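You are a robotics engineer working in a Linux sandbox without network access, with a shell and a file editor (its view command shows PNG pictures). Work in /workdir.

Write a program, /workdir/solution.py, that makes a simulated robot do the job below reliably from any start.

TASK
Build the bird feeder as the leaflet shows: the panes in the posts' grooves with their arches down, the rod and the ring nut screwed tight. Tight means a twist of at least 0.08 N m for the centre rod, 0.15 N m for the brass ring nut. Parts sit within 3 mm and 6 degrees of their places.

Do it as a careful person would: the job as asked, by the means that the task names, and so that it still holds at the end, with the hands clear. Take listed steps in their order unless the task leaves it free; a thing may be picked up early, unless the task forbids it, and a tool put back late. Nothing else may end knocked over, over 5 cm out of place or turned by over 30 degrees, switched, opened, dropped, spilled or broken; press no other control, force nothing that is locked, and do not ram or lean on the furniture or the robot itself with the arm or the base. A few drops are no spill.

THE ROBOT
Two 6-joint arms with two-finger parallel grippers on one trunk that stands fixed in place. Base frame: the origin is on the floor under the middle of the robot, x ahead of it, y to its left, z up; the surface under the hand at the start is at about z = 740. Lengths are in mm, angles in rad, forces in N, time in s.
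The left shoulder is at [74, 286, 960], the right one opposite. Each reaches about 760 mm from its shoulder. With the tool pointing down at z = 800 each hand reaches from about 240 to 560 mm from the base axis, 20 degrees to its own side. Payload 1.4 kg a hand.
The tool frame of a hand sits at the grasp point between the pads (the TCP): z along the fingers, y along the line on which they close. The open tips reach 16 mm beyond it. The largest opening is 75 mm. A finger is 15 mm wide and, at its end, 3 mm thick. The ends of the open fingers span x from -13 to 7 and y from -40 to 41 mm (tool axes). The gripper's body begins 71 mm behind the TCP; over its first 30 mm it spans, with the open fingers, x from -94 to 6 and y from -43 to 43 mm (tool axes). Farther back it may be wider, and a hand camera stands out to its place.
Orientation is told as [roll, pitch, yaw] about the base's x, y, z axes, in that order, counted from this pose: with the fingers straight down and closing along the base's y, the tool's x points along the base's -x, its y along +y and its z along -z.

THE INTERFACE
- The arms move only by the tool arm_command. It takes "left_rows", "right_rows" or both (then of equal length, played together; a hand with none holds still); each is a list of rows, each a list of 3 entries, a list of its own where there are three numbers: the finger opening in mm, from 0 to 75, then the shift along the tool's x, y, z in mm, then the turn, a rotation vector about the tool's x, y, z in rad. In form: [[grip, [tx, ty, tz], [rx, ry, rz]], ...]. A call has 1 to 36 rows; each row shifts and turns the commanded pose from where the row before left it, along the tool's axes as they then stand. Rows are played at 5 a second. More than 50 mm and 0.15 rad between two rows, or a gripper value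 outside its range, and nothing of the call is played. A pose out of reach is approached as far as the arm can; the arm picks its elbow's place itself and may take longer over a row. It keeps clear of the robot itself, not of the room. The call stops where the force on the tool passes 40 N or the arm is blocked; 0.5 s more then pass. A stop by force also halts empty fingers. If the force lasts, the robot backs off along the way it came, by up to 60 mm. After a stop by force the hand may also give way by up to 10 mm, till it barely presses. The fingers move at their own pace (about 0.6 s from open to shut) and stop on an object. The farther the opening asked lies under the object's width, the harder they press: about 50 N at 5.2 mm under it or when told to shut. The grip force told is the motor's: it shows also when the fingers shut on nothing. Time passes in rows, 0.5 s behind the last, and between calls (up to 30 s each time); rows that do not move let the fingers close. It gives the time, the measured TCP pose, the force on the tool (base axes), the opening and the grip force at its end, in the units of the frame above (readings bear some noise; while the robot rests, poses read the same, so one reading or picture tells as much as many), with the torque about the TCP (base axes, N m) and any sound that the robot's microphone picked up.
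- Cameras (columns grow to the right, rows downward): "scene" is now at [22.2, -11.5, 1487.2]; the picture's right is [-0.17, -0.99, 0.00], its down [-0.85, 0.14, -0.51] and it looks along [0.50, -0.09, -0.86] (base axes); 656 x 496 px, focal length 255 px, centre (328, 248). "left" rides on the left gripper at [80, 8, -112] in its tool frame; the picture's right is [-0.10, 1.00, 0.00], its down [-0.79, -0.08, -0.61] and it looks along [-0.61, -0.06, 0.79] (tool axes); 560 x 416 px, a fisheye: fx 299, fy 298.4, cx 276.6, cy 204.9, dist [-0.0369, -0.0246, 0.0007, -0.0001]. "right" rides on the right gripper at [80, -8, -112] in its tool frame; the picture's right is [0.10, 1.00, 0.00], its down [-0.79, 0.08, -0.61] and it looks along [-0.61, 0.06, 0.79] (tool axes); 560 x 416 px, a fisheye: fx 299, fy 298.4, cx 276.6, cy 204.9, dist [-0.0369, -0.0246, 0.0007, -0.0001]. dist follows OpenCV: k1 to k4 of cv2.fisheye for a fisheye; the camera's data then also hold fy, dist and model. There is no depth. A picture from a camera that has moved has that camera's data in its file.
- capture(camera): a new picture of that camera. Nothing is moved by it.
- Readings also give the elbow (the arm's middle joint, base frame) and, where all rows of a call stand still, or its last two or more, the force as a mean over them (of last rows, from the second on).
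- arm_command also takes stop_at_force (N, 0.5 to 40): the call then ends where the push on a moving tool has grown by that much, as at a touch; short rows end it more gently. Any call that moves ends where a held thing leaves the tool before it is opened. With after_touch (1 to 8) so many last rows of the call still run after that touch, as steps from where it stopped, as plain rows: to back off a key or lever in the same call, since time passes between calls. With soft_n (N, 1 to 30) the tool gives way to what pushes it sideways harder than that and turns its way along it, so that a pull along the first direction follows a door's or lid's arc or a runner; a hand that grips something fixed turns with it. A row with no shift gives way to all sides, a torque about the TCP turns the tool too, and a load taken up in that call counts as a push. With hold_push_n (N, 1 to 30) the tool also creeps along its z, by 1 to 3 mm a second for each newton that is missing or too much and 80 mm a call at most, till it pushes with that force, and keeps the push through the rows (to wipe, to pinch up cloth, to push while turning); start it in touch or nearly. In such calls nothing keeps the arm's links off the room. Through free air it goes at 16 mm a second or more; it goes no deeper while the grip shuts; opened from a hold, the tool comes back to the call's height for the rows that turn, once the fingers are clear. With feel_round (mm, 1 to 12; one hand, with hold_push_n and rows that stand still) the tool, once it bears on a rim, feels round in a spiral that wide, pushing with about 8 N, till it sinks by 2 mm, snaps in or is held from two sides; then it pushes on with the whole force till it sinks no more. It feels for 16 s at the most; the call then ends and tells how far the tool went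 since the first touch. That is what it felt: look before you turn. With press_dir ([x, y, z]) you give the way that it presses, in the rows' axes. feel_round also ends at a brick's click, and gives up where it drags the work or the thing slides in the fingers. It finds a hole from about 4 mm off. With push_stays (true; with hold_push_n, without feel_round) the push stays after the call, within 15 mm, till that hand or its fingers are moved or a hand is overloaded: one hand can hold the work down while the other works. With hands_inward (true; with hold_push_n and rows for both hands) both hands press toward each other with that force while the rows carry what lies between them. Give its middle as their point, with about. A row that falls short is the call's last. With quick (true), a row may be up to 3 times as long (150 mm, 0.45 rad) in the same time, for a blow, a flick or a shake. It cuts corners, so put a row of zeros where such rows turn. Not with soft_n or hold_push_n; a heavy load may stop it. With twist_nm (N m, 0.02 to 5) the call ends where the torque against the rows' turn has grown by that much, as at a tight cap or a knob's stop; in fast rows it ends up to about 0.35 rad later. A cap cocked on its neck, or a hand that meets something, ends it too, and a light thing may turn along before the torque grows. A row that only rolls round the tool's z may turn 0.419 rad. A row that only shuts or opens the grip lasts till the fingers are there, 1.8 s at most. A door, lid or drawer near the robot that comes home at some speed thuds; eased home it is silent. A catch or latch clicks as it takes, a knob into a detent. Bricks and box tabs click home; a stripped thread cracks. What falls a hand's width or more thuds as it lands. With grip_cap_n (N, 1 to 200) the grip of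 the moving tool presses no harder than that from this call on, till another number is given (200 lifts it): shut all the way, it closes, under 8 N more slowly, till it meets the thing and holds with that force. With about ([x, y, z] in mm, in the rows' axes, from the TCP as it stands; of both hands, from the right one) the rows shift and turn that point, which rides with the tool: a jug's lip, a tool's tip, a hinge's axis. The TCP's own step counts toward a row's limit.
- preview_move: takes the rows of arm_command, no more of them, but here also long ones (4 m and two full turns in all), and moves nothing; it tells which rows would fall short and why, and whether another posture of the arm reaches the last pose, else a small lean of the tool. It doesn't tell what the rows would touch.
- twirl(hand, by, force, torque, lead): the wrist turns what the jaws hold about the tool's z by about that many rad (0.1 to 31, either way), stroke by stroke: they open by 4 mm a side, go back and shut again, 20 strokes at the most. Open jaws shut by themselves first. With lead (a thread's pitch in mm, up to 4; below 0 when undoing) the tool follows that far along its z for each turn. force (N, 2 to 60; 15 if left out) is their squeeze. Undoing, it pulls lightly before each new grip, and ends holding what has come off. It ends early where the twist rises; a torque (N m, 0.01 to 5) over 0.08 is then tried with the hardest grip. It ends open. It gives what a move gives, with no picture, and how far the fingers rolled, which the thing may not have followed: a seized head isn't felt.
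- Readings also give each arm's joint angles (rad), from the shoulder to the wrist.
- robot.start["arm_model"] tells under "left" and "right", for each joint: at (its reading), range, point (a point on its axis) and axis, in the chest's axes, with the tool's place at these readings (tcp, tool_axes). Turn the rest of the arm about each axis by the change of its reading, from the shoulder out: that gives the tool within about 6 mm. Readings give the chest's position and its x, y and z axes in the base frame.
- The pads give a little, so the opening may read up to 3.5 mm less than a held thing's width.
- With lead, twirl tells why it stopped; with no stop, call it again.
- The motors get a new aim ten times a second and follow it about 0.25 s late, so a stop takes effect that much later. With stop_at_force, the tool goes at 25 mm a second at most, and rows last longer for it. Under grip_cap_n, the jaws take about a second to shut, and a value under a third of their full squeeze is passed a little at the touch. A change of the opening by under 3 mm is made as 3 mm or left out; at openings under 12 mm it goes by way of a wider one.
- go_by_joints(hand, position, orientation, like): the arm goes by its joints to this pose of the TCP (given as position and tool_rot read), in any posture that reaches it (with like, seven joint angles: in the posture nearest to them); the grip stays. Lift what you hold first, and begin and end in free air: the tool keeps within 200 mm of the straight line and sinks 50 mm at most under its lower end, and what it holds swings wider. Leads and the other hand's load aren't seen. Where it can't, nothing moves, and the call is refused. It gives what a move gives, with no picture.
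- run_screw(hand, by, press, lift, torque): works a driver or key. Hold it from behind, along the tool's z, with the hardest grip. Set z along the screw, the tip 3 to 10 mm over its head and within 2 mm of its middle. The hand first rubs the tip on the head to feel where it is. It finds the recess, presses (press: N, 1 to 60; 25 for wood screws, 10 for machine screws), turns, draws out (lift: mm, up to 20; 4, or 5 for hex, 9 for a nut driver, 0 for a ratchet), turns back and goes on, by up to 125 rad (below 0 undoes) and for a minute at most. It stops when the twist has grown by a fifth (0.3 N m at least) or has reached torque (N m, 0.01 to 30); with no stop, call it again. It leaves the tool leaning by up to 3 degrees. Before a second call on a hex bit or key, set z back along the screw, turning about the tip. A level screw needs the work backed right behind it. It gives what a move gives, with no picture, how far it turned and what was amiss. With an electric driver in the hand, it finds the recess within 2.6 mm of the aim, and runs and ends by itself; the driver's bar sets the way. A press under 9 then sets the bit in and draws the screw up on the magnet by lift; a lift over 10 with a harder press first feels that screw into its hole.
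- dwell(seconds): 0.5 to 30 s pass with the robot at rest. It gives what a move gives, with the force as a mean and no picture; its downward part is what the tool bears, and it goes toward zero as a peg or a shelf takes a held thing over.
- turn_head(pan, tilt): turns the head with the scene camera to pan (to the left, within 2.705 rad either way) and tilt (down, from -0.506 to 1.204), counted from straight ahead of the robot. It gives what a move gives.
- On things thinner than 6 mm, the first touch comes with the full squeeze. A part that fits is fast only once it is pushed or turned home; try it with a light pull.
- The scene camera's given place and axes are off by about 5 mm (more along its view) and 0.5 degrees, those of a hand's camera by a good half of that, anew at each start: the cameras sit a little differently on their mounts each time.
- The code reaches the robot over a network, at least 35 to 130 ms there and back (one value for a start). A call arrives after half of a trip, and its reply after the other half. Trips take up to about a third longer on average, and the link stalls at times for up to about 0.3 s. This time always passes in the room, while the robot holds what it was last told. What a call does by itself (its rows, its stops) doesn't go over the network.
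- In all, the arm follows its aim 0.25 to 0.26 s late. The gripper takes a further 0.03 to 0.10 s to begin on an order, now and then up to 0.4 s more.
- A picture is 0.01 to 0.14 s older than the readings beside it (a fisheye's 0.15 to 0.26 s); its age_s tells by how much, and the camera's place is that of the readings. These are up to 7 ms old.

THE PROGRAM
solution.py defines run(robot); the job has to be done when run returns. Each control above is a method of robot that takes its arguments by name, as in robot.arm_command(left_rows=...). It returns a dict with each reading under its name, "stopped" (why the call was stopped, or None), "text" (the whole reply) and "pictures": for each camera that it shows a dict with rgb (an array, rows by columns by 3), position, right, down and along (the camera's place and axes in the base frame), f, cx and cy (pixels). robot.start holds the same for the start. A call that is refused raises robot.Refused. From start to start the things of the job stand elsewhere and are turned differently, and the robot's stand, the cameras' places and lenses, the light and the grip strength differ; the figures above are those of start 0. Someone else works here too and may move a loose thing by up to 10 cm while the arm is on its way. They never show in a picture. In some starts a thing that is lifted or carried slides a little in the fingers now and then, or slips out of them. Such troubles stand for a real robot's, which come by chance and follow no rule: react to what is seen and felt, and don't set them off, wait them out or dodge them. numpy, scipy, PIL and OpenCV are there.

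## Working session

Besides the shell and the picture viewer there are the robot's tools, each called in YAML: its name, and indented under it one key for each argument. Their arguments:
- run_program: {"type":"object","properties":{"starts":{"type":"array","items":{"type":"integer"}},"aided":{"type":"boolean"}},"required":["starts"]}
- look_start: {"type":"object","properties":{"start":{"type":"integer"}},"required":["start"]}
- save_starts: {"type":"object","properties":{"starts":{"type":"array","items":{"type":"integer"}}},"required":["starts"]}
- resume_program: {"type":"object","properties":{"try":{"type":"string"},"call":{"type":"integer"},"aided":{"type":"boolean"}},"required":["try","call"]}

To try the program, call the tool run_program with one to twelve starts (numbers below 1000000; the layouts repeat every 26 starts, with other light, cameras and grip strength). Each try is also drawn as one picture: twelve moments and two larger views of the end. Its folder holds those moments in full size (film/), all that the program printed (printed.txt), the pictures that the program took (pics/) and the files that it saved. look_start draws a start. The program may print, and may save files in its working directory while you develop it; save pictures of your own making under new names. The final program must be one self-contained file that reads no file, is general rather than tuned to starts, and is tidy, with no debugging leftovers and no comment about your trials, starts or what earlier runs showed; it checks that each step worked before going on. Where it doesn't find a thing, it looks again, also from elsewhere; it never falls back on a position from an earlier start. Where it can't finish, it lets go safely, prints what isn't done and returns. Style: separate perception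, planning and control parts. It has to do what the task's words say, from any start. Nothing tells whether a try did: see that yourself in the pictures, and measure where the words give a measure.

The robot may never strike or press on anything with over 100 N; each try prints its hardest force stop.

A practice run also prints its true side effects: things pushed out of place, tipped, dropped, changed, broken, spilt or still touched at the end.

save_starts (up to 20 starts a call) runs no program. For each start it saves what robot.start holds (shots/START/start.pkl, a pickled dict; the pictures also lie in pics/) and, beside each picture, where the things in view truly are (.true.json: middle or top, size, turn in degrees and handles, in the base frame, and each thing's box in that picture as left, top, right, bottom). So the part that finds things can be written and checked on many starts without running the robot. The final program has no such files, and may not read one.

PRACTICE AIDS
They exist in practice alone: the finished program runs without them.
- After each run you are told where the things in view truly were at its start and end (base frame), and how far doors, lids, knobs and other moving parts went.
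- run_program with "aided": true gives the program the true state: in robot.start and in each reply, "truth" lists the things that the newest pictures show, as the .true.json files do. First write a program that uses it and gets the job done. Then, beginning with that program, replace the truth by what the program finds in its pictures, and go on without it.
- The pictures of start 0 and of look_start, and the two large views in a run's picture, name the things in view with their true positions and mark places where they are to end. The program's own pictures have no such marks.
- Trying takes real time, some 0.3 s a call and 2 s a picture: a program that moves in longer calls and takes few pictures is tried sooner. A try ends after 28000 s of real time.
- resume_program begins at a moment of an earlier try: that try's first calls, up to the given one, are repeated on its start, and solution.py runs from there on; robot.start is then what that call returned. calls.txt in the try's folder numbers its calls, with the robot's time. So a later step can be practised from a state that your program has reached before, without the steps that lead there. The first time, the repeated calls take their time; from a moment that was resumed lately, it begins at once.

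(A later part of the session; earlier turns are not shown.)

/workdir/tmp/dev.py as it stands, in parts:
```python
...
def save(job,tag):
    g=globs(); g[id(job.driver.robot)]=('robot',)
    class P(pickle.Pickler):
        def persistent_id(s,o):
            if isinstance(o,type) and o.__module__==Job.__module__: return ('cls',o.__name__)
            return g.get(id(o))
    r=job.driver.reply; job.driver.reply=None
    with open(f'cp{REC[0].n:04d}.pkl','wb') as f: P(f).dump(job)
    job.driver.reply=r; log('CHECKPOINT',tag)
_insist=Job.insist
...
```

run_program:
  starts: [27,30,31,32,33,34,35,39,40,41,42,43]

```text
start 27: the program ran to its end; ended at 1665 s after 864 calls; force stops 0; side effects: none; picture: runs/032_start27/film.png
truly, at the start (base frame, mm): feeder base middle [413.0, 183.0, 759.0], turned 0.0 degrees; seed cone middle [665.0, -224.0, 759.0], turned -14.0 degrees; grooved post middle [416.0, -166.0, 806.0], turned 90.0 degrees; feeder pane middle [414.0, -264.0, 793.0], turned -90.0 degrees; green perch middle [305.0, -29.0, 745.0], turned -133.0 degrees; grooved post middle [462.0, -166.0, 806.0], turned 90.0 degrees; feeder pane middle [454.0, -264.0, 793.0], turned -90.0 degrees; green perch middle [671.0, -7.0, 745.0], turned 70.0 degrees; grooved post middle [508.0, -166.0, 806.0], turned 90.0 degrees; feeder pane middle [494.0, -264.0, 793.0], turned -90.0 degrees; green perch middle [657.0, 110.0, 745.0], turned -16.0 degrees; grooved post middle [554.0, -166.0, 806.0], turned 90.0 degrees; feeder pane middle [534.0, -264.0, 793.0], turned -90.0 degrees; green perch middle [344.0, -161.0, 745.0], turned 71.0 degrees; top frame middle [354.0, 378.0, 746.0], turned 70.0 degrees; blue water cup middle [676.0, 174.0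, 757.0], turned -79.0 degrees
truly, at the end (base frame, mm): feeder base middle [330.0, 101.0, 759.0], turned -1.0 degrees; feeder pane middle [285.0, 103.0, 814.0], turned -91.0 degrees; green perch middle [329.0, 18.0, 786.0], turned 179.0 degrees; grooved post middle [284.0, 57.0, 815.0], turned -2.0 degrees; grooved post middle [286.0, 147.0, 815.0], turned -91.0 degrees; green perch middle [217.0, 102.0, 786.0], turned 89.0 degrees; blue water cup middle [248.0, 103.0, 770.0], turned -69.0 degrees; feeder roof middle [330.0, 100.0, 901.0], turned 89.0 degrees; copper washer middle [330.0, 100.0, 936.0], turned -119.0 degrees; brass ring nut middle [330.0, 101.0, 963.0], turned -56.0 degrees; blue plug middle [438.0, -718.0, 749.0], turned 90.0 degrees
Trying again: the perch sticks on its way down
calls 864 sim 1665 wait 5026 cpu 97

start 30: the program ran to its end; ended at 2449 s after 1226 calls; force stops 0; side effects: none; picture: runs/032_start30/film.png
truly, at the start (base frame, mm): feeder base middle [490.0, -56.0, 759.0], turned -90.0 degrees; seed cone middle [732.0, -456.0, 759.0], turned 72.0 degrees; grooved post middle [416.0, -366.0, 806.0], turned 90.0 degrees; feeder pane middle [414.0, -464.0, 793.0], turned -90.0 degrees; green perch middle [243.0, -334.0, 745.0], turned 130.0 degrees; grooved post middle [462.0, -366.0, 806.0], turned 90.0 degrees; feeder pane middle [454.0, -464.0, 793.0], turned -90.0 degrees; green perch middle [747.0, -164.0, 745.0], turned 95.0 degrees; grooved post middle [508.0, -366.0, 806.0], turned 90.0 degrees; feeder pane middle [494.0, -464.0, 793.0], turned -90.0 degrees; green perch middle [678.0, -127.0, 745.0], turned -41.0 degrees; grooved post middle [554.0, -366.0, 806.0], turned 90.0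 degrees; feeder pane middle [534.0, -464.0, 793.0], turned -90.0 degrees; green perch middle [333.0, -150.0, 745.0], turned -60.0 degrees; top frame middle [388.0, 156.0, 746.0], turned -79.0 degrees; blue water cup middle [608.0, 212.0, 757.0], turned -39.0 degrees
truly, at the end (base frame, mm): feeder base middle [347.0, -7.0, 759.0], turned -90.0 degrees; feeder pane middle [301.0, -7.0, 814.0], turned 90.0 degrees; grooved post middle [302.0, 38.0, 815.0], turned -90.0 degrees; green perch middle [346.0, -120.0, 786.0], turned 179.0 degrees; grooved post middle [302.0, -52.0, 815.0], turned -2.0 degrees; green perch middle [347.0, 106.0, 786.0], turned -180.0 degrees; green perch middle [264.0, -7.0, 786.0], turned 89.0 degrees; blue water cup middle [346.0, 74.0, 770.0], turned -171.0 degrees; blue water cup middle [346.0, -88.0, 770.0], turned -108.0 degrees; feeder roof middle [346.0, -7.0, 901.0], turned 179.0 degrees; copper washer middle [346.0, -7.0, 936.0], turned -84.0 degrees; centre rod middle [347.0, -7.0, 858.0], turned -2.0 degrees; brass ring nut middle [347.0, -7.0, 963.0], turned -69.0 degrees; press block middle [345.0, 738.0, 752.0], turned 0.0 degrees; press block middle [345.0, 793.0, 752.0], turned 0.0 degrees; yellow grip middle [458.0, 718.0, 762.0], turned -90.0 degrees
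Trying again: the rod doesn't get tight
Trying again: the cup sticks on its way down
Trying again: the perch wasn't seen in front of the fingers
calls 1226 sim 2449 wait 7066 cpu 150

start 31: the program ran to its end; ended at 1921 s after 1003 calls; force stops 0; side effects: none; picture: runs/032_start31/film.png
truly, at the start (base frame, mm): feeder base middle [506.0, 40.0, 759.0], turned -90.0 degrees; seed cone middle [590.0, -469.0, 759.0], turned 40.0 degrees; grooved post middle [416.0, -266.0, 806.0], turned 90.0 degrees; feeder pane middle [414.0, -364.0, 793.0], turned -90.0 degrees; green perch middle [679.0, 44.0, 745.0], turned -109.0 degrees; grooved post middle [462.0, -266.0, 806.0], turned 90.0 degrees; feeder pane middle [454.0, -364.0, 793.0], turned -90.0 degrees; green perch middle [292.0, -356.0, 745.0], turned -36.0 degrees; grooved post middle [508.0, -266.0, 806.0], turned 90.0 degrees; feeder pane middle [494.0, -364.0, 793.0], turned -90.0 degrees; green perch middle [687.0, -278.0, 745.0], turned -50.0 degrees; grooved post middle [554.0, -266.0, 806.0], turned 90.0 degrees; feeder pane middle [534.0, -364.0, 793.0], turned -90.0 degrees; green perch middle [277.0, -140.0, 745.0], turned 4.0 degrees; top frame middle [327.0, 256.0, 746.0], turned -28.0 degrees; blue water cup middle [476.0, 295.0, 757.0], turned 99.0 degrees
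truly, at the end (base frame, mm): feeder base middle [341.0, 28.0, 759.0], turned -90.0 degrees; feeder pane middle [296.0, 28.0, 814.0], turned 90.0 degrees; grooved post middle [296.0, -17.0, 815.0], turned 0.0 degrees; green perch middle [342.0, -84.0, 786.0], turned -180.0 degrees; grooved post middle [295.0, 73.0, 815.0], turned -88.0 degrees; green perch middle [340.0, 141.0, 786.0], turned -179.0 degrees; green perch middle [258.0, 27.0, 786.0], turned 90.0 degrees; blue water cup middle [341.0, -53.0, 770.0], turned -65.0 degrees; feeder roof middle [341.0, 27.0, 901.0], turned -89.0 degrees; copper washer middle [341.0, 27.0, 936.0], turned 44.0 degrees; brass ring nut middle [341.0, 28.0, 963.0], turned -87.0 degrees; press block middle [345.0, 838.0, 752.0], turned 0.0 degrees
calls 1003 sim 1921 wait 5760 cpu 114

start 32: the program ran to its end; ended at 1714 s after 891 calls; force stops 0; side effects: none; picture: runs/032_start32/film.png
truly, at the start (base frame, mm): feeder base middle [493.0, 31.0, 759.0], turned 154.0 degrees; seed cone middle [626.0, -489.0, 759.0], turned 82.0 degrees; grooved post middle [416.0, -266.0, 806.0], turned 90.0 degrees; feeder pane middle [414.0, -364.0, 793.0], turned -90.0 degrees; green perch middle [722.0, -244.0, 745.0], turned 14.0 degrees; grooved post middle [462.0, -266.0, 806.0], turned 90.0 degrees; feeder pane middle [454.0, -364.0, 793.0], turned -90.0 degrees; green perch middle [290.0, -347.0, 745.0], turned -143.0 degrees; grooved post middle [508.0, -266.0, 806.0], turned 90.0 degrees; feeder pane middle [494.0, -364.0, 793.0], turned -90.0 degrees; green perch middle [229.0, -143.0, 745.0], turned 143.0 degrees; grooved post middle [554.0, -266.0, 806.0], turned 90.0 degrees; feeder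 pane middle [534.0, -364.0, 793.0], turned -90.0 degrees; green perch middle [724.0, -169.0, 745.0], turned -125.0 degrees; top frame middle [252.0, 158.0, 746.0], turned -23.0 degrees; blue water cup middle [437.0, 302.0, 757.0], turned -110.0 degrees
truly, at the end (base frame, mm): feeder base middle [326.0, -4.0, 759.0], turned 179.0 degrees; grooved post middle [281.0, -49.0, 815.0], turned -1.0 degrees; green perch middle [214.0, -3.0, 786.0], turned 89.0 degrees; green perch middle [326.0, -86.0, 786.0], turned 179.0 degrees; grooved post middle [282.0, 42.0, 815.0], turned -91.0 degrees; feeder pane middle [282.0, -3.0, 814.0], turned 89.0 degrees; green perch middle [327.0, 79.0, 786.0], turned 180.0 degrees; blue water cup middle [244.0, -3.0, 770.0], turned -86.0 degrees; feeder roof middle [326.0, -4.0, 901.0], turned -1.0 degrees; copper washer middle [327.0, -4.0, 936.0], turned -6.0 degrees; centre rod middle [326.0, -4.0, 858.0], turned -16.0 degrees; brass ring nut middle [326.0, -4.0, 963.0], turned -97.0 degrees
Trying again: the right arm stopped: stopped in row 8 (right hand): the held thing left th
calls 891 sim 1714 wait 4914 cpu 111

start 33: the program ran to its end; ended at 2208 s after 1229 calls; force stops 0; side effects: none; picture: runs/032_start33/film.png
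truly, at the start (base frame, mm): feeder base middle [490.0, 44.0, 759.0], turned -90.0 degrees; seed cone middle [241.0, -275.0, 759.0], turned -125.0 degrees; grooved post middle [416.0, -266.0, 806.0], turned 90.0 degrees; feeder pane middle [414.0, -364.0, 793.0], turned -90.0 degrees; green perch middle [317.0, -37.0, 745.0], turned 83.0 degrees; grooved post middle [462.0, -266.0, 806.0], turned 90.0 degrees; feeder pane middle [454.0, -364.0, 793.0], turned -90.0 degrees; green perch middle [657.0, -119.0, 745.0], turned -2.0 degrees; grooved post middle [508.0, -266.0, 806.0], turned 90.0 degrees; feeder pane middle [494.0, -364.0, 793.0], turned -90.0 degrees; green perch middle [471.0, -300.0, 752.0], turned -180.0 degrees; grooved post middle [554.0, -266.0, 806.0], turned 90.0 degrees; feeder pane middle [534.0, -364.0, 793.0], turned -90.0 degrees; green perch middle [660.0, -388.0, 745.0], turned 20.0 degrees; top frame middle [261.0, 129.0, 746.0], turned 28.0 degrees; blue water cup middle [573.0, 201.0, 757.0], turned 94.0 degrees
truly, at the end (base frame, mm): feeder base middle [333.0, 29.0, 759.0], turned -90.0 degrees; green perch middle [333.0, -84.0, 786.0], turned 0.0 degrees; grooved post middle [287.0, 74.0, 815.0], turned -90.0 degrees; feeder pane middle [287.0, 29.0, 814.0], turned 90.0 degrees; green perch middle [250.0, 29.0, 786.0], turned -90.0 degrees; grooved post middle [287.0, -16.0, 815.0], turned -1.0 degrees; green perch middle [332.0, 142.0, 786.0], turned 1.0 degrees; blue water cup middle [333.0, 112.0, 770.0], turned 2.0 degrees; blue water cup middle [333.0, -53.0, 770.0], turned -45.0 degrees; feeder roof middle [332.0, 29.0, 901.0], turned 90.0 degrees; copper washer middle [332.0, 29.0, 936.0], turned -148.0 degrees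; centre rod middle [333.0, 29.0, 858.0], turned 3.0 degrees; brass ring nut middle [333.0, 29.0, 963.0], turned -79.0 degrees; press block middle [345.0, 838.0, 752.0], turned 0.0 degrees
Trying again: the perch wasn't seen in front of the fingers
Trying again: the fingers shut to 0 mm on the perch
Trying again: no clear way for the left arm
Trying again: the left arm stopped: out of reach
calls 1229 sim 2208 wait 7253 cpu 140

start 34: the program ran to its end; ended at 1953 s after 968 calls; force stops 0; side effects: none; picture: runs/032_start34/film.png
truly, at the start (base frame, mm): feeder base middle [431.0, -68.0, 759.0], turned -174.0 degrees; seed cone middle [316.0, -578.0, 759.0], turned 11.0 degrees; grooved post middle [416.0, -366.0, 806.0], turned 90.0 degrees; feeder pane middle [414.0, -464.0, 793.0], turned -90.0 degrees; green perch middle [421.0, -262.0, 764.0], turned -90.0 degrees; grooved post middle [462.0, -366.0, 806.0], turned 90.0 degrees; feeder pane middle [454.0, -464.0, 793.0], turned -90.0 degrees; green perch middle [324.0, -437.0, 745.0], turned 32.0 degrees; grooved post middle [508.0, -366.0, 806.0], turned 90.0 degrees; feeder pane middle [494.0, -464.0, 793.0], turned -90.0 degrees; green perch middle [650.0, -188.0, 745.0], turned 35.0 degrees; grooved post middle [554.0, -366.0, 806.0], turned 90.0 degrees; feeder pane middle [534.0, -464.0, 793.0], turned -90.0 degrees; green perch middle [342.0, -283.0, 745.0], turned 105.0 degrees; top frame middle [463.0, 133.0, 746.0], turned -75.0 degrees; blue water cup middle [570.0, 254.0, 757.0], turned 99.0 degrees
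truly, at the end (base frame, mm): feeder base middle [330.0, -1.0, 759.0], turned -179.0 degrees; grooved post middle [285.0, 44.0, 815.0], turned -90.0 degrees; green perch middle [217.0, -3.0, 786.0], turned 91.0 degrees; feeder pane middle [285.0, -1.0, 814.0], turned 91.0 degrees; grooved post middle [286.0, -47.0, 815.0], turned -2.0 degrees; green perch middle [331.0, -85.0, 786.0], turned -179.0 degrees; blue water cup middle [249.0, -3.0, 770.0], turned -140.0 degrees; feeder roof middle [330.0, -2.0, 901.0], turned 0.0 degrees; copper washer middle [330.0, -2.0, 936.0], turned -177.0 degrees; brass ring nut middle [330.0, -1.0, 963.0], turned 97.0 degrees; press block middle [345.0, 738.0, 752.0], turned 0.0 degrees; press block middle [345.0, 793.0, 752.0], turned 0.0 degrees; yellow grip middle [458.0, 718.0, 762.0], turned -90.0 degrees; yellow grip middle [458.0, 773.0, 762.0], turned -90.0 degrees
Trying again: the cup wasn't seen in front of the fingers
Trying again: the perch sticks on its way down
Trying again: the perch sticks on its way down
Trying again: the left arm stopped: stopped in row 4 (left hand): the held thing left the 
calls 968 sim 1953 wait 5668 cpu 115

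start 35: the program ran to its end; ended at 1964 s after 999 calls; force stops 0; side effects: none; picture: runs/032_start35/film.png
truly, at the start (base frame, mm): feeder base middle [407.0, 35.0, 759.0], turned 90.0 degrees; seed cone middle [319.0, -409.0, 759.0], turned -35.0 degrees; grooved post middle [466.0, -266.0, 806.0], turned 90.0 degrees; feeder pane middle [464.0, -364.0, 793.0], turned -90.0 degrees; green perch middle [344.0, -193.0, 745.0], turned -179.0 degrees; grooved post middle [512.0, -266.0, 806.0], turned 90.0 degrees; feeder pane middle [504.0, -364.0, 793.0], turned -90.0 degrees; green perch middle [348.0, -295.0, 745.0], turned -137.0 degrees; grooved post middle [558.0, -266.0, 806.0], turned 90.0 degrees; feeder pane middle [544.0, -364.0, 793.0], turned -90.0 degrees; green perch middle [619.0, 34.0, 745.0], turned -93.0 degrees; grooved post middle [604.0, -266.0, 806.0], turned 90.0 degrees; feeder pane middle [584.0, -364.0, 793.0], turned -90.0 degrees; green perch middle [732.0, -122.0, 745.0], turned -43.0 degrees; top frame middle [495.0, 256.0, 746.0], turned -90.0 degrees; blue water cup middle [303.0, 197.0, 757.0], turned -11.0 degrees
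truly, at the end (base frame, mm): feeder base middle [342.0, -2.0, 759.0], turned 91.0 degrees; grooved post middle [296.0, 43.0, 815.0], turned -89.0 degrees; feeder pane middle [296.0, -2.0, 814.0], turned 91.0 degrees; green perch middle [341.0, 110.0, 786.0], turned 1.0 degrees; grooved post middle [297.0, -47.0, 815.0], turned 0.0 degrees; green perch middle [343.0, -115.0, 786.0], turned -179.0 degrees; green perch middle [258.0, -3.0, 786.0], turned 90.0 degrees; blue water cup middle [342.0, -84.0, 770.0], turned 15.0 degrees; blue water cup middle [340.0, 79.0, 770.0], turned 36.0 degrees; feeder roof middle [342.0, -3.0, 901.0], turned 0.0 degrees; copper washer middle [342.0, -3.0, 936.0], turned -98.0 degrees; centre rod middle [342.0, -2.0, 858.0], turned -160.0 degrees; brass ring nut middle [341.0, -2.0, 963.0], turned -140.0 degrees
Trying again: the pane is stuck
Trying again: out of the right arm's reach
Trying again: the right arm stopped: stopped in row 17 (right hand): the held thing left t
Trying again: out of the right arm's reach
Trying again: the perch sticks on its way down
Trying again: the left arm stopped: stopped in row 5 (left hand): the held thing left the 
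calls 999 sim 1964 wait 5854 cpu 118

start 39: the program ran to its end; ended at 1885 s after 992 calls; force stops 0; side effects: none; picture: runs/032_start39/film.png
truly, at the start (base frame, mm): feeder base middle [435.0, 44.0, 759.0], turned -12.0 degrees; seed cone middle [564.0, -513.0, 759.0], turned 20.0 degrees; grooved post middle [416.0, -266.0, 806.0], turned 90.0 degrees; feeder pane middle [414.0, -364.0, 793.0], turned -90.0 degrees; green perch middle [276.0, -143.0, 745.0], turned -95.0 degrees; grooved post middle [462.0, -266.0, 806.0], turned 90.0 degrees; feeder pane middle [454.0, -364.0, 793.0], turned -90.0 degrees; green perch middle [653.0, -231.0, 745.0], turned -143.0 degrees; grooved post middle [508.0, -266.0, 806.0], turned 90.0 degrees; feeder pane middle [494.0, -364.0, 793.0], turned -90.0 degrees; green perch middle [652.0, -26.0, 745.0], turned 121.0 degrees; grooved post middle [554.0, -266.0, 806.0], turned 90.0 degrees; feeder pane middle [534.0, -364.0, 793.0], turned -90.0 degrees; green perch middle [658.0, -392.0, 745.0], turned -49.0 degrees; top frame middle [366.0, 250.0, 746.0], turned -71.0 degrees; blue water cup middle [561.0, 263.0, 757.0], turned -164.0 degrees
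truly, at the end (base frame, mm): feeder base middle [335.0, 1.0, 759.0], turned 0.0 degrees; green perch middle [334.0, -82.0, 786.0], turned 179.0 degrees; grooved post middle [291.0, 46.0, 815.0], turned -91.0 degrees; green perch middle [222.0, 2.0, 786.0], turned -91.0 degrees; grooved post middle [290.0, -43.0, 815.0], turned 0.0 degrees; feeder pane middle [290.0, 1.0, 814.0], turned 90.0 degrees; blue water cup middle [253.0, 2.0, 770.0], turned 82.0 degrees; feeder roof middle [335.0, 1.0, 901.0], turned 179.0 degrees; copper washer middle [335.0, 0.0, 936.0], turned -95.0 degrees; centre rod middle [335.0, 1.0, 858.0], turned -17.0 degrees; brass ring nut middle [335.0, 1.0, 963.0], turned -44.0 degrees; press block middle [345.0, 838.0, 752.0], turned 0.0 degrees
Trying again: the cup doesn't sit in its place
Trying again: the perch sticks on its way down
calls 992 sim 1885 wait 5773 cpu 114

start 40: the program ran to its end; ended at 1970 s after 1011 calls; force stops 0; side effects: none; picture: runs/032_start40/film.png
truly, at the start (base frame, mm): feeder base middle [502.0, 91.0, 759.0], turned -91.0 degrees; seed cone middle [351.0, -448.0, 759.0], turned -67.0 degrees; grooved post middle [416.0, -216.0, 806.0], turned 90.0 degrees; feeder pane middle [414.0, -314.0, 793.0], turned -90.0 degrees; green perch middle [737.0, -221.0, 745.0], turned -76.0 degrees; grooved post middle [462.0, -216.0, 806.0], turned 90.0 degrees; feeder pane middle [454.0, -314.0, 793.0], turned -90.0 degrees; green perch middle [683.0, -365.0, 745.0], turned 99.0 degrees; grooved post middle [508.0, -216.0, 806.0], turned 90.0 degrees; feeder pane middle [494.0, -314.0, 793.0], turned -90.0 degrees; green perch middle [563.0, -110.0, 762.0], turned -68.0 degrees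; grooved post middle [554.0, -216.0, 806.0], turned 90.0 degrees; feeder pane middle [534.0, -314.0, 793.0], turned -90.0 degrees; green perch middle [219.0, -343.0, 745.0], turned 135.0 degrees; top frame middle [276.0, 286.0, 746.0], turned 119.0 degrees; blue water cup middle [315.0, 99.0, 757.0], turned 122.0 degrees
truly, at the end (base frame, mm): feeder base middle [339.0, 84.0, 759.0], turned -91.0 degrees; grooved post middle [295.0, 130.0, 815.0], turned -89.0 degrees; green perch middle [340.0, 196.0, 786.0], turned 179.0 degrees; green perch middle [256.0, 85.0, 786.0], turned 89.0 degrees; grooved post middle [293.0, 40.0, 815.0], turned -1.0 degrees; feeder pane middle [294.0, 84.0, 814.0], turned 89.0 degrees; grooved post middle [481.0, 122.0, 765.0], turned -7.0 degrees; green perch middle [337.0, -29.0, 786.0], turned 179.0 degrees; blue water cup middle [338.0, 1.0, 770.0], turned 22.0 degrees; feeder roof middle [339.0, 84.0, 901.0], turned 179.0 degrees; copper washer middle [339.0, 84.0, 936.0], turned 105.0 degrees; brass ring nut middle [339.0, 84.0, 963.0], turned -90.0 degrees; blue plug middle [438.0, -768.0, 749.0], turned 90.0 degrees
Trying again: the right hand's camera doesn't make out the base
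Trying again: the pane doesn't come onto its line
Trying again: the pane sticks on its way down
Trying again: the perch sticks on its way down
Trying again: the perch wasn't seen in front of the fingers
Trying again: the perch sticks on its way down
calls 1011 sim 1970 wait 5815 cpu 114

start 41: the program ran to its end; ended at 1799 s after 915 calls; force stops 0; side effects: none; picture: runs/032_start41/film.png
truly, at the start (base frame, mm): feeder base middle [362.0, 118.0, 759.0], turned 176.0 degrees; seed cone middle [583.0, -448.0, 759.0], turned -180.0 degrees; grooved post middle [416.0, -216.0, 806.0], turned 90.0 degrees; feeder pane middle [414.0, -314.0, 793.0], turned -90.0 degrees; green perch middle [261.0, -230.0, 745.0], turned 132.0 degrees; grooved post middle [462.0, -216.0, 806.0], turned 90.0 degrees; feeder pane middle [454.0, -314.0, 793.0], turned -90.0 degrees; green perch middle [463.0, -112.0, 764.0], turned -90.0 degrees; grooved post middle [508.0, -216.0, 806.0], turned 90.0 degrees; feeder pane middle [494.0, -314.0, 793.0], turned -90.0 degrees; green perch middle [640.0, -65.0, 745.0], turned -42.0 degrees; grooved post middle [554.0, -216.0, 806.0], turned 90.0 degrees; feeder pane middle [534.0, -314.0, 793.0], turned -90.0 degrees; green perch middle [619.0, -363.0, 745.0], turned -2.0 degrees; top frame middle [507.0, 346.0, 746.0], turned 16.0 degrees; blue water cup middle [531.0, 144.0, 757.0], turned 99.0 degrees
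truly, at the end (base frame, mm): feeder base middle [316.0, 54.0, 759.0], turned -180.0 degrees; feeder pane middle [271.0, 53.0, 814.0], turned 90.0 degrees; green perch middle [316.0, -29.0, 786.0], turned 180.0 degrees; green perch middle [203.0, 53.0, 786.0], turned -90.0 degrees; blue water cup middle [235.0, 53.0, 770.0], turned 89.0 degrees; feeder roof middle [317.0, 53.0, 901.0], turned -1.0 degrees; copper washer middle [316.0, 53.0, 936.0], turned -86.0 degrees; brass ring nut middle [316.0, 54.0, 963.0], turned 99.0 degrees; blue plug middle [438.0, -768.0, 749.0], turned 90.0 degrees
Trying again: the pane sticks on its way down
Trying again: the right arm stopped: stopped in row 15 (right hand): the held thing left t
Trying again: the right arm stopped: stopped in row 2 (right hand): the held thing left th
Trying again: the fingers shut to 0 mm on the perch
calls 915 sim 1799 wait 5270 cpu 133

start 42: the program ran to its end; ended at 2115 s after 1084 calls; force stops 0; side effects: none; picture: runs/032_start42/film.png
truly, at the start (base frame, mm): feeder base middle [415.0, 93.0, 759.0], turned 99.0 degrees; seed cone middle [563.0, -501.0, 759.0], turned -2.0 degrees; grooved post middle [416.0, -216.0, 806.0], turned 90.0 degrees; feeder pane middle [414.0, -314.0, 793.0], turned -90.0 degrees; green perch middle [627.0, -402.0, 745.0], turned 10.0 degrees; grooved post middle [462.0, -216.0, 806.0], turned 90.0 degrees; feeder pane middle [454.0, -314.0, 793.0], turned -90.0 degrees; green perch middle [281.0, -266.0, 745.0], turned -150.0 degrees; grooved post middle [508.0, -216.0, 806.0], turned 90.0 degrees; feeder pane middle [494.0, -314.0, 793.0], turned -90.0 degrees; green perch middle [237.0, -16.0, 745.0], turned -75.0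 degrees; grooved post middle [554.0, -216.0, 806.0], turned 90.0 degrees; feeder pane middle [534.0, -314.0, 793.0], turned -90.0 degrees; green perch middle [618.0, -33.0, 745.0], turned 77.0 degrees; top frame middle [399.0, 350.0, 746.0], turned 147.0 degrees; blue water cup middle [554.0, 322.0, 757.0], turned 132.0 degrees
truly, at the end (base frame, mm): feeder base middle [337.0, 78.0, 759.0], turned 89.0 degrees; seed cone middle [337.0, 78.0, 784.0], turned 95.0 degrees; feeder pane middle [288.0, 79.0, 814.0], turned 88.0 degrees; green perch middle [339.0, 191.0, 786.0], turned 179.0 degrees; grooved post middle [287.0, 34.0, 815.0], turned -1.0 degrees; feeder pane middle [382.0, 77.0, 814.0], turned 89.0 degrees; green perch middle [336.0, -35.0, 786.0], turned 179.0 degrees; grooved post middle [289.0, 124.0, 815.0], turned -91.0 degrees; green perch middle [255.0, 80.0, 786.0], turned -90.0 degrees; top frame middle [328.0, 78.0, 876.0], turned 89.0 degrees; blue water cup middle [336.0, -3.0, 770.0], turned 45.0 degrees; blue water cup middle [338.0, 159.0, 770.0], turned 159.0 degrees; feeder roof middle [432.0, 330.0, 770.0], turned -5.0 degrees; copper washer middle [561.0, 220.0, 745.0], turned 171.0 degrees; centre rod middle [337.0, 78.0, 858.0], turned 11.0 degrees; brass ring nut middle [621.0, 361.0, 753.0], turned -159.0 degrees
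Trying again: the perch sticks on its way down
Trying again: the perch sticks on its way down
Trying again: the right arm stopped: stopped in row 5 (right hand): the held thing left th
Trying again: the fingers shut to 0 mm on the perch
Trying again: the perch doesn't sit in its place
Trying again: the roof sticks on its way down
Trying again: the roof sticks on its way down
Trying again: the roof sticks on its way down
Trying again: the roof sticks on its way down
Trying again: the roof sticks on its way down
Trying again: the roof sticks on its way down
Trying again: the roof sticks on its way down
<run_path>.Trouble: the roof sticks on its way down ['1 x roof']
calls 1084 sim 2116 wait 5400 cpu 149

start 43: the program ran to its end; ended at 1830 s after 943 calls; force stops 0; side effects: none; picture: runs/032_start43/film.png
truly, at the start (base frame, mm): feeder base middle [400.0, 90.0, 759.0], turned -13.0 degrees; seed cone middle [559.0, -425.0, 759.0], turned -74.0 degrees; grooved post middle [416.0, -216.0, 806.0], turned 90.0 degrees; feeder pane middle [414.0, -314.0, 793.0], turned -90.0 degrees; green perch middle [268.0, -379.0, 745.0], turned 134.0 degrees; grooved post middle [462.0, -216.0, 806.0], turned 90.0 degrees; feeder pane middle [454.0, -314.0, 793.0], turned -90.0 degrees; green perch middle [667.0, -165.0, 745.0], turned 121.0 degrees; grooved post middle [508.0, -216.0, 806.0], turned 90.0 degrees; feeder pane middle [494.0, -314.0, 793.0], turned -90.0 degrees; green perch middle [669.0, 4.0, 745.0], turned 36.0 degrees; grooved post middle [554.0, -216.0, 806.0], turned 90.0 degrees; feeder pane middle [534.0, -314.0, 793.0], turned -90.0 degrees; green perch middle [321.0, -118.0, 745.0], turned -61.0 degrees; top frame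 middle [481.0, 306.0, 746.0], turned -89.0 degrees; blue water cup middle [354.0, 260.0, 757.0], turned 56.0 degrees
truly, at the end (base frame, mm): feeder base middle [327.0, 62.0, 759.0], turned -7.0 degrees; grooved post middle [288.0, 113.0, 815.0], turned -97.0 degrees; feeder pane middle [282.0, 69.0, 814.0], turned -97.0 degrees; green perch middle [317.0, -20.0, 786.0], turned 173.0 degrees; grooved post middle [277.0, 23.0, 815.0], turned -6.0 degrees; green perch middle [215.0, 76.0, 786.0], turned 83.0 degrees; grooved post middle [439.0, -300.0, 776.0], turned -6.0 degrees; blue water cup middle [246.0, 73.0, 770.0], turned -16.0 degrees; feeder roof middle [327.0, 61.0, 901.0], turned 83.0 degrees; copper washer middle [327.0, 61.0, 936.0], turned 2.0 degrees; brass ring nut middle [365.0, 247.0, 753.0], turned -169.0 degrees; blue plug middle [438.0, -768.0, 749.0], turned 90.0 degrees
Trying again: the cup doesn't come onto its line
Trying again: the fingers shut to 15 mm on the pane
Trying again: the fingers shut to 0 mm on the pane
Trying again: the perch sticks on its way down
Trying again: the nut wasn't seen in front of the fingers
Trying again: the fingers shut to 0 mm on the nut
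Trying again: the fingers shut to 0 mm on the nut
Trying again: the fingers shut to 0 mm on the nut
Trying again: the fingers shut to 0 mm on the nut
Trying again: the fingers shut to 0 mm on the nut
Trying again: the fingers shut to 0 mm on the nut
<run_path>.Trouble: the fingers shut to 0 mm on the nut ['1 x nut']
calls 943 sim 1830 wait 4648 cpu 111
```

```bash
cd /workdir/tmp; for s in 40 43 42; do echo == $s; grep -h "CHECKPOINT\|SAY" ../runs/032_start$s/dev.txt | sed -E 's/^ *([0-9]+) +[0-9.]+ +/\1 /; s/CHECKPOINT //; s/SAY Trying again://' | cut -c1-60 | tr '\n' ';'; echo; done
```

```text
== 40
21  the right hand's camera doesn't make out the base;42 step;79 step;175 rod;207 cone;231 cup;257 cup;290 post;316 post;351 post;377 post;422 pane;451  the pane doesn't come onto its line;475 pane;512 pane;573  the pane sticks on its way down;599 pane;630 frame;668 perch;693  the perch sticks on its way down;715 perch;721  the perch wasn't seen in front of the fingers;778  the perch sticks on its way down;810 perch;847 perch;879 roof;907 washer;1010 nut;1011 SAY calls 1011 sim 1970 wait 5815 cpu 114;
== 43
21 step;38 step;153 rod;186 cone;214 cup;283  the cup doesn't come onto its line;303 cup;335 post;365 post;392 post;419 post;428  the fingers shut to 15 mm on the pane;438  the fingers shut to 0 mm on the pane;479 pane;512 pane;548 pane;588 pane;621 frame;654 perch;684  the perch sticks on its way down;715 perch;760 perch;799 perch;830 roof;860 washer;865  the nut wasn't seen in front of the fingers;883  the fingers shut to 0 mm on the nut;892  the fingers shut to 0 mm on the nut;901  the fingers shut to 0 mm on the nut;910  the fingers shut to 0 mm on the nut;919  the fingers shut to 0 mm on the nut;928  the fingers shut to 0 mm on the nut;937 SAY <run_path>.Trouble: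 the fingers shut to 0 mm on the ;937 failed;943 SAY calls 943 sim 1830 wait 4648 cpu 111;
== 42
21 step;50 step;147 rod;179 cone;205 cup;239 cup;264 post;313 post;354 post;390 post;424 pane;457 pane;504 pane;559 pane;591 frame;626 perch;649  the perch sticks on its way down;663  the perch sticks on its way down;696 perch;708  the right arm stopped: stopped in row 5 (right hand): t;725  the fingers shut to 0 mm on the perch;783  the perch doesn't sit in its place;853 perch;898 perch;923  the roof sticks on its way down;942  the roof sticks on its way down;966  the roof sticks on its way down;983  the roof sticks on its way down;1007  the roof sticks on its way down;1024  the roof sticks on its way down;1059  the roof sticks on its way down;1078 SAY <run_path>.Trouble: the roof sticks on its way down;1078 failed;1084 SAY calls 1084 sim 2116 wait 5400 cpu 149;
```

```bash
cd /workdir; cat src/o_fit.py
```

```text
# ======================================================================================================================
# Control: fitting and screwing
# ======================================================================================================================

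class Fitter:
    """Puts the thing that an arm holds into a seat, while the other hand's camera watches from the side.

    goal is the thing's pose in the seat, in the base's frame.
    """

    HOVER, MOST_BIAS = 2.5, vec(8, 8, 8, 0.04, 0.04, 0.04)
    RISES, WIND_UPS = (5, 12, 18, 18, 13, 8, 4, 1.5, 0), (0, 0, 1, 0.5, 0, 0, 0, 0, 0)
    TRIES = [(0, 0), (0, 0), (0, 1), (0, -1), (1, 0), (-1, 0)]
    JOSTLE, UNSEATED = vec(0.4, 0.4, 0, 0.001, 0.001, 0.03), vec(3, 3, 5, 0.08, 0.08, 0.08)

    def __init__(self, hands, arm, seat, goal):
        self.hands, self.world, self.driver = hands, hands.world, hands.driver
        self.arm, self.onlookers, self.thing, self.kind = arm, [arm], arm.held, arm.held.kind
        self.seat, self.goal, self.bias = seat, goal, np.zeros(6)
        self.mates = [mate for mate in self.world.of_kind(self.kind.mate)
                      if mate.seat is not None and norm((mate.seat - goal)[:2, 3]) < 70]

    def place(self, height):
        """Where the thing should be at some height over its seat, given how its mates stand."""
        t = self.goal @ shift(0, 0, height)
        if not self.mates:
            return t
        drawn = np.array([mate.seat[:3, 3] - t[:3, 3] for mate in self.mates]) * (1, 1, 0)
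        moves = np.array([(mate.t - mate.seat) @ (0, 0, min(t[2, 3] - FLOOR, mate.shape.high[2]), 1)
                          for mate in self.mates])[:, :3] * (1, 1, 0)
        return moved_by(spun(t, t[:3, 3], cross(drawn, moves)[:, 2].sum() / ((drawn ** 2).sum() + 1)), moves.mean(0))

    def tool(self, height):
        return self.world.base.world() @ self.place(height) @ step(self.bias) @ inv(self.thing.t)

    def height(self):
        return relative(self.thing, self.world.base)[2, 3] - self.goal[2, 3]

    def error(self, height):
        return offset(self.place(height), relative(self.thing, self.world.base))

    def miss(self, height, aside):
        """How far the thing is off its line, in units of its play."""
        error = self.error(height)
        across = np.abs(error[:2] - aside) + (0, self.kind.span * abs(error[5]))
        return max((across / self.kind.play).max(), abs(error[2]) / 1.5)

    def take_in(self, view):
        if self.arm.held:
            self.world.measure_held(view, self.thing)
        for mate in self.mates:
            self.world.measure(view, mate)

    def sight(self):
        for arm in self.onlookers:
            self.take_in(self.hands.glance(arm)[0])

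    def post_witness(self):
        """Sets the other hand's camera, if there is room, where it sees best what the hand's own sees worst."""
        world, arm, witness = self.world, self.arm, self.world.other(self.arm)
        entry = carry(world.base.world() @ self.goal, Z * (self.kind.catches[0] + self.kind.shape.low[2]))
        own = unit((entry - arm.camera.world()[:3, 3]) * (1, 1, 0) - 100 * arm.tool.world()[:3, 0] * (1, 1, 0))
        low = self.tool(self.kind.fall)
        lowered = [node for tool in (low, low @ shift(0, 0, -BACK_OFF)) for node in
                   arm_nodes(arm, arm.inverse(tool)[0], 60)]

        def wish(postures, sight):
            return travel(postures, witness.q) / 3000 + 1.5 * (sight @ own) ** 2 + 1.5 * np.abs(sight[:, 2] + 0.35)

        ignoring = [self.thing, world.base] + self.mates
        for point, more in ((entry, []), (entry + 20 * Z, arm.fingers)):
            with contextlib.suppress(Trouble):
                distance = 170 + 0.5 * self.thing.shape.radius
                self.take_in(self.hands.look_at(witness, point, distance, ignoring + more, wish, lowered)[0])
                self.onlookers.append(witness)
                return
        self.hands.park(witness)

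    def approach(self):
        self.hands.make_room(self.arm)
        postures, margins = self.arm.inverse([self.tool(self.kind.entry + LIFT * share) for share in (2.5, 2, 1.5, 1)])
        if margins[-1] < 0:
            raise Trouble("the seat is out of the %s arm's reach" % self.arm.name)
        self.driver.go(self.arm, postures[np.argmax(margins >= min(margins[-1], 0.04))])
        self.take_in(self.hands.glance(self.arm)[0])
        self.world.estimate.doubt(self.thing, 0.2 * World.SLIP, axes=inv(self.thing.t))
        self.post_witness()

    def align(self, height, aside):
        """Comes down to a height again and again, till the readings and then the pictures show the thing on its line."""
        for count in range(9):
            self.driver.sink(self.arm, [self.tool(height + rise) for rise in self.RISES], self.WIND_UPS)
            if self.miss(height, aside) < 1 + 0.1 * count or count % 4 == 3:
                self.sight()
                if self.miss(height, aside) < 1.1 + 0.1 * count:
                    return
            error = self.error(height) - np.r_[aside, 0, 0, 0, 0]
            self.bias = np.clip(self.bias - (0.9 if count == 0 else 0.6) * error, -self.MOST_BIAS, self.MOST_BIAS)
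        if self.miss(height, aside) > 4:
            raise Trouble("the %s doesn't come onto its line" % self.thing.name)

    def probe(self, catch):
        """Goes on down in short steps; tells whether the thing got past a height at which it may catch."""
        for depth in (1.5, 4.0) if self.kind.thread else (1.5, 4.0, 6.5):
            self.driver.sink(self.arm, [self.tool(catch - depth)])
            if self.height() > catch - depth + 2.6:
                return False
        return True

    def stir(self, catch, radius):
        """Slides the thing round in a small circle on what it has caught on; tells whether it then goes on down."""
        tool, middle = self.tool(catch - 4), self.thing.world()[:3, 3]
        swing = radius / max(self.kind.span, 30) if self.kind.span else 0.0
        tools = [moved_by(spun(tool, middle, swing * math.sin(2 * a)), radius * vec(math.cos(a), math.sin(a), 0))
                 for a in np.linspace(0, 2 * PI, 13)]
        self.driver.follow(self.arm, self.arm.inverse([tool] + tools + [tool])[0], 1.5)
        self.driver.sink(self.arm, [self.tool(catch - 5)])
        return self.height() < catch - 2

    def get_past(self, catch):
        """Goes down past a height at which the thing may catch; tells whether it did."""
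        if self.height() > catch + self.HOVER + 4:
            self.descend(catch + self.HOVER)
        return self.probe(catch) or (self.kind.mate is not POST and any(self.stir(catch, r) for r in (1.0, 1.8, 2.6)))

    def descend(self, height):
        """Goes down the line to a height, minding how far the thing is off it."""
        while self.height() > height + 1:
            before = self.height()
            goal = max(height, before - 30)
            self.driver.sink(self.arm, [self.tool(h) for h in np.linspace(before, goal, int((before - goal) / 6) + 2)[1:]])
            if self.height() > goal + 4:
                raise Trouble("the %s sticks on its way down" % self.thing.name)
            self.bias[:2] -= np.clip(0.6 * self.error(goal)[:2], -1, 1)
            if goal == height:
                return

    def run_in_grooves(self):
        """Rocks a pane that has just entered, so that both posts take its edges, and sees halfway down that they did."""
        self.descend(POST_LENGTH - 10)
        tool, across = self.tool(POST_LENGTH - 10), self.thing.world()[:3, 1]
        self.driver.follow(self.arm, self.arm.inverse(moved_by(tool, np.outer((0, 2.2, -2.2, 1.5, -1.5, 0), across)))[0], 1.5)
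        self.descend(45)
        views = [self.hands.glance(arm)[0] for arm in self.onlookers]
        for post in self.mates:
            axis = cross(Z, unit(post.t[:3, 3] - self.goal[:3, 3])) @ post.t[:3, :3]
            leaning = [post.t @ turn(axis * angle) for angle in (0.04, 0.06, 0.08)]
            if sum(self.world.rival(view, post, leaning)[0] for view in views) > 24:
                raise Trouble("the pane pushes a post aside")

    def lower(self):
        kind = self.kind
        self.descend(kind.hover + self.HOVER + self.RISES[0] + 10)
        for aside in self.TRIES:
            self.align(kind.hover + self.HOVER, 1.3 * kind.play * aside)
            if all(self.get_past(catch) for catch in kind.catches):
                if kind is PANE:
                    self.run_in_grooves()
                self.descend(kind.fall)
                if not kind.fall:
                    self.driver.sink(self.arm, [self.tool(-2.5)])
                return
            self.world.estimate.doubt(self.thing, 0.05 * World.SLIP, axes=inv(self.thing.t))
            for mate in self.mates:
                self.world.estimate.doubt(mate, self.JOSTLE)
            self.driver.glide(self.arm, moved_by(self.arm.tool.world(), (kind.hover + 8 - self.height()) * Z), 8)
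            self.sight()
        raise Trouble("the %s doesn't go in" % self.thing.name)

    def withdraw(self):
        """Takes the thing straight up and out again, if it is still held."""
        if self.arm.held:
            rise = max(self.kind.entry + LIFT - self.height(), 0)
            self.driver.glide(self.arm, moved_by(self.arm.tool.world(), rise * Z), 8)
            for mate in self.mates:
                self.world.estimate.doubt(mate, self.JOSTLE)
            if self.kind is ROD:
                self.sound()

    def sound(self):
        """Feels for the floor beside the stud with the rod's end, as pictures hardly show how far it has slid."""
        self.bias, aside = np.zeros(6), 18 * unit((self.arm.foot - self.thing.middle()) * (1, 1, 0))
        above = moved_by(self.tool(self.height() + LIFT), aside)
        self.driver.glide(self.arm, moved_by(above, -aside), 8)
        self.driver.glide(self.arm, above, 8)
        for height in np.arange(self.height() - 4, -16, -4):
            self.driver.sink(self.arm, [moved_by(self.tool(height), aside)])
            if self.height() > height + 5:
                self.thing.t = self.thing.t @ shift(0, 0, -self.height())
                break
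        self.driver.glide(self.arm, above, 8)

    def views(self):
        """Yields views of the thing: from where the cameras are, then from other sides."""
        for arm in self.onlookers[::-1]:
            yield self.hands.glance(arm)[0]
        with contextlib.suppress(Trouble):
            for view, _ in self.hands.look_round(self.arm, self.thing, [150 + self.kind.shape.radius] * 2):
                yield view

    def leave(self):
        """Lets go and sees whether the thing has come to sit in its seat."""
        world, thing, votes = self.world, self.thing, []
        self.arm.held = None
        world.stand(thing, world.base, self.goal, self.kind.entry, 0.008)
        self.hands.let_go(self.arm, self.arm.gap + 1)
        world.estimate.doubt(world.base, (0.4, 0.4, 0, 0, 0, 0.003))
        for mate in self.mates:
            world.estimate.doubt(mate, self.JOSTLE)
        for view in self.views():
            too_high = world.rival(view, thing, moved_by(thing.t, np.outer((4, 7, 10), Z)))[0] > 15
            votes.append(-1 if too_high else int(world.measure(view, thing, 0.4)))
            self.take_in(view)
            if len(votes) >= len(self.onlookers) and sum(votes) > 0:
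                break
        else:
            world.estimate.doubt(thing, self.UNSEATED)
            thing.astray = True
            self.hands.find(thing, self.arm)
        if not world.sits(thing, self.seat):
            raise Trouble("the %s doesn't sit in its place" % thing.name)
        thing.seat = self.seat


class Screwer:
    """Screws a thing tight that a fitter has set on its thread; the fingers' squeeze limits the twist."""

    PITCH, PUSH = 1.1, vec(0, 0, -4)

    def __init__(self, hands, thing):
        self.hands, self.world, self.driver = hands, hands.world, hands.driver
        self.thing, self.thread, self.seat = thing, thing.kind.thread, SEATS[thing.kind][0]

    def on_thread(self):
        way, lean = self.world.misfit(self.thing, self.seat)
        return self.thing.started and norm(way[:2]) < 5 and lean < 0.1

    def mount(self):
        """Takes the thing to stand on its thread, as high and as turned as it is thought to be."""
        t = relative(self.thing, self.world.base)
        self.world.stand(self.thing, self.world.base, flat(0, 0, t[2, 3], yaw_of(t)), self.thing.kind.entry, 0.004)

    def start(self, t):
        """Makes a first stroke with the hold that brought the thing to pose t on the base, and lets go."""
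        thing, world = self.thing, self.world
        arm = world.holder(thing)
        with contextlib.suppress(Trouble):
            self.hands.park(world.other(arm))
        tool = world.base.world() @ t @ inv(thing.t)
        postures = plan_stroke(room_for(world, arm), arm, thing, tool, arm.gap + LEAVE_GAP)
        thing.started = True
        with contextlib.suppress(Trouble):
            self.driver.follow(arm, postures, 30, self.PUSH)
            self.driver.follow(arm, postures[[-1, -1]], 30)
        self.mount()
        arm.held = None
        self.hands.let_go(arm, arm.gap + 1, TAKE_GAP)

    def centre(self, hold):
        """Sets the open fingers round the thing, after a look at it."""
        arm, thing = hold.arm, self.thing
        self.world.measure(self.hands.glance(arm)[0], thing)
        tool = moved_by(self.world.base.world() @ hold.grasp, (thing.t[2, 3] * Z))
        if norm((arm.tool.world() - tool)[:3, 3]) > 2:
            self.driver.glide_freely(arm, tool, 10)
        return tool

    def stroke(self, hold, postures):
        """Turns the thing once and goes back; gives the twist that the wrist is relieved of as the fingers open.

        It shows both in the torque reading and in how far the wrist springs forward.
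        """
        arm, driver = hold.arm, self.driver
        driver.grip(arm, 0)
        if abs(arm.gap - hold.width) > 4:
            self.hands.distrust(self.thing)
            self.hands.let_go(arm, hold.width, TURN_GAP)
            raise Trouble("the fingers shut to %.0f mm on the %s" % (arm.gap, self.thing.name))
        driver.follow(arm, postures, 49)
        wound, before = driver.twist(arm), arm.reading
        driver.grip(arm, hold.width + TURN_GAP)
        twist = (wound - driver.twist(arm) + offset(before, arm.reading)[5] * arm.STIFFNESS[5]) / 2
        driver.follow(arm, postures[::-1], 49)
        return twist

    def tight(self, twists):
        """Whether the thing is down and the last strokes' twist is enough; a mean of few readings has to be higher."""
        firm = any(len(twists) >= n and np.mean(twists[-n:]) > self.thread.twist + extra for n, extra in ((3, 0.03), (7, 0.01)))
        return firm and self.thing.t[2, 3] < self.seat[2, 3] + 1

    def tighten(self):
        world, thing = self.world, self.thing
        self.mount()
        hold = plan_screwing(world, thing)
        hold.grasp = turn(Z * yaw_of(thing.t)) @ hold.grasp
        arm, twists, turned = hold.arm, [], 0.0
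        self.hands.make_room(arm)
        self.driver.grips[arm] = hold.width + TURN_GAP
        self.driver.go(arm, posture_for(arm, backed_off(arm, world.base.world() @ shift(*thing.t[:3, 3]) @ hold.grasp)))
        while not self.tight(twists):
            postures = plan_stroke(room_for(world, arm, [thing]), arm, thing, self.centre(hold), hold.width + TURN_GAP)
            if turned > 85 or len(postures) < 4:
                self.hands.let_go(arm, hold.width, TURN_GAP)
                raise Trouble("the %s doesn't get tight" % thing.name)
            twists.append(self.stroke(hold, postures))
            angle = STROKE_STEP * (len(postures) - 1)
            turned += angle
            height = max(thing.t[2, 3] - self.PITCH * angle / (2 * PI), self.seat[2, 3])
            thing.t = flat(*thing.t[:2, 3], height, yaw_of(thing.t) - angle)
            world.estimate.doubt(thing, (0, 0, 0.3, 0, 0, 0.2))
        self.hands.let_go(arm, hold.width, TURN_GAP)
        thing.seat = self.seat
```

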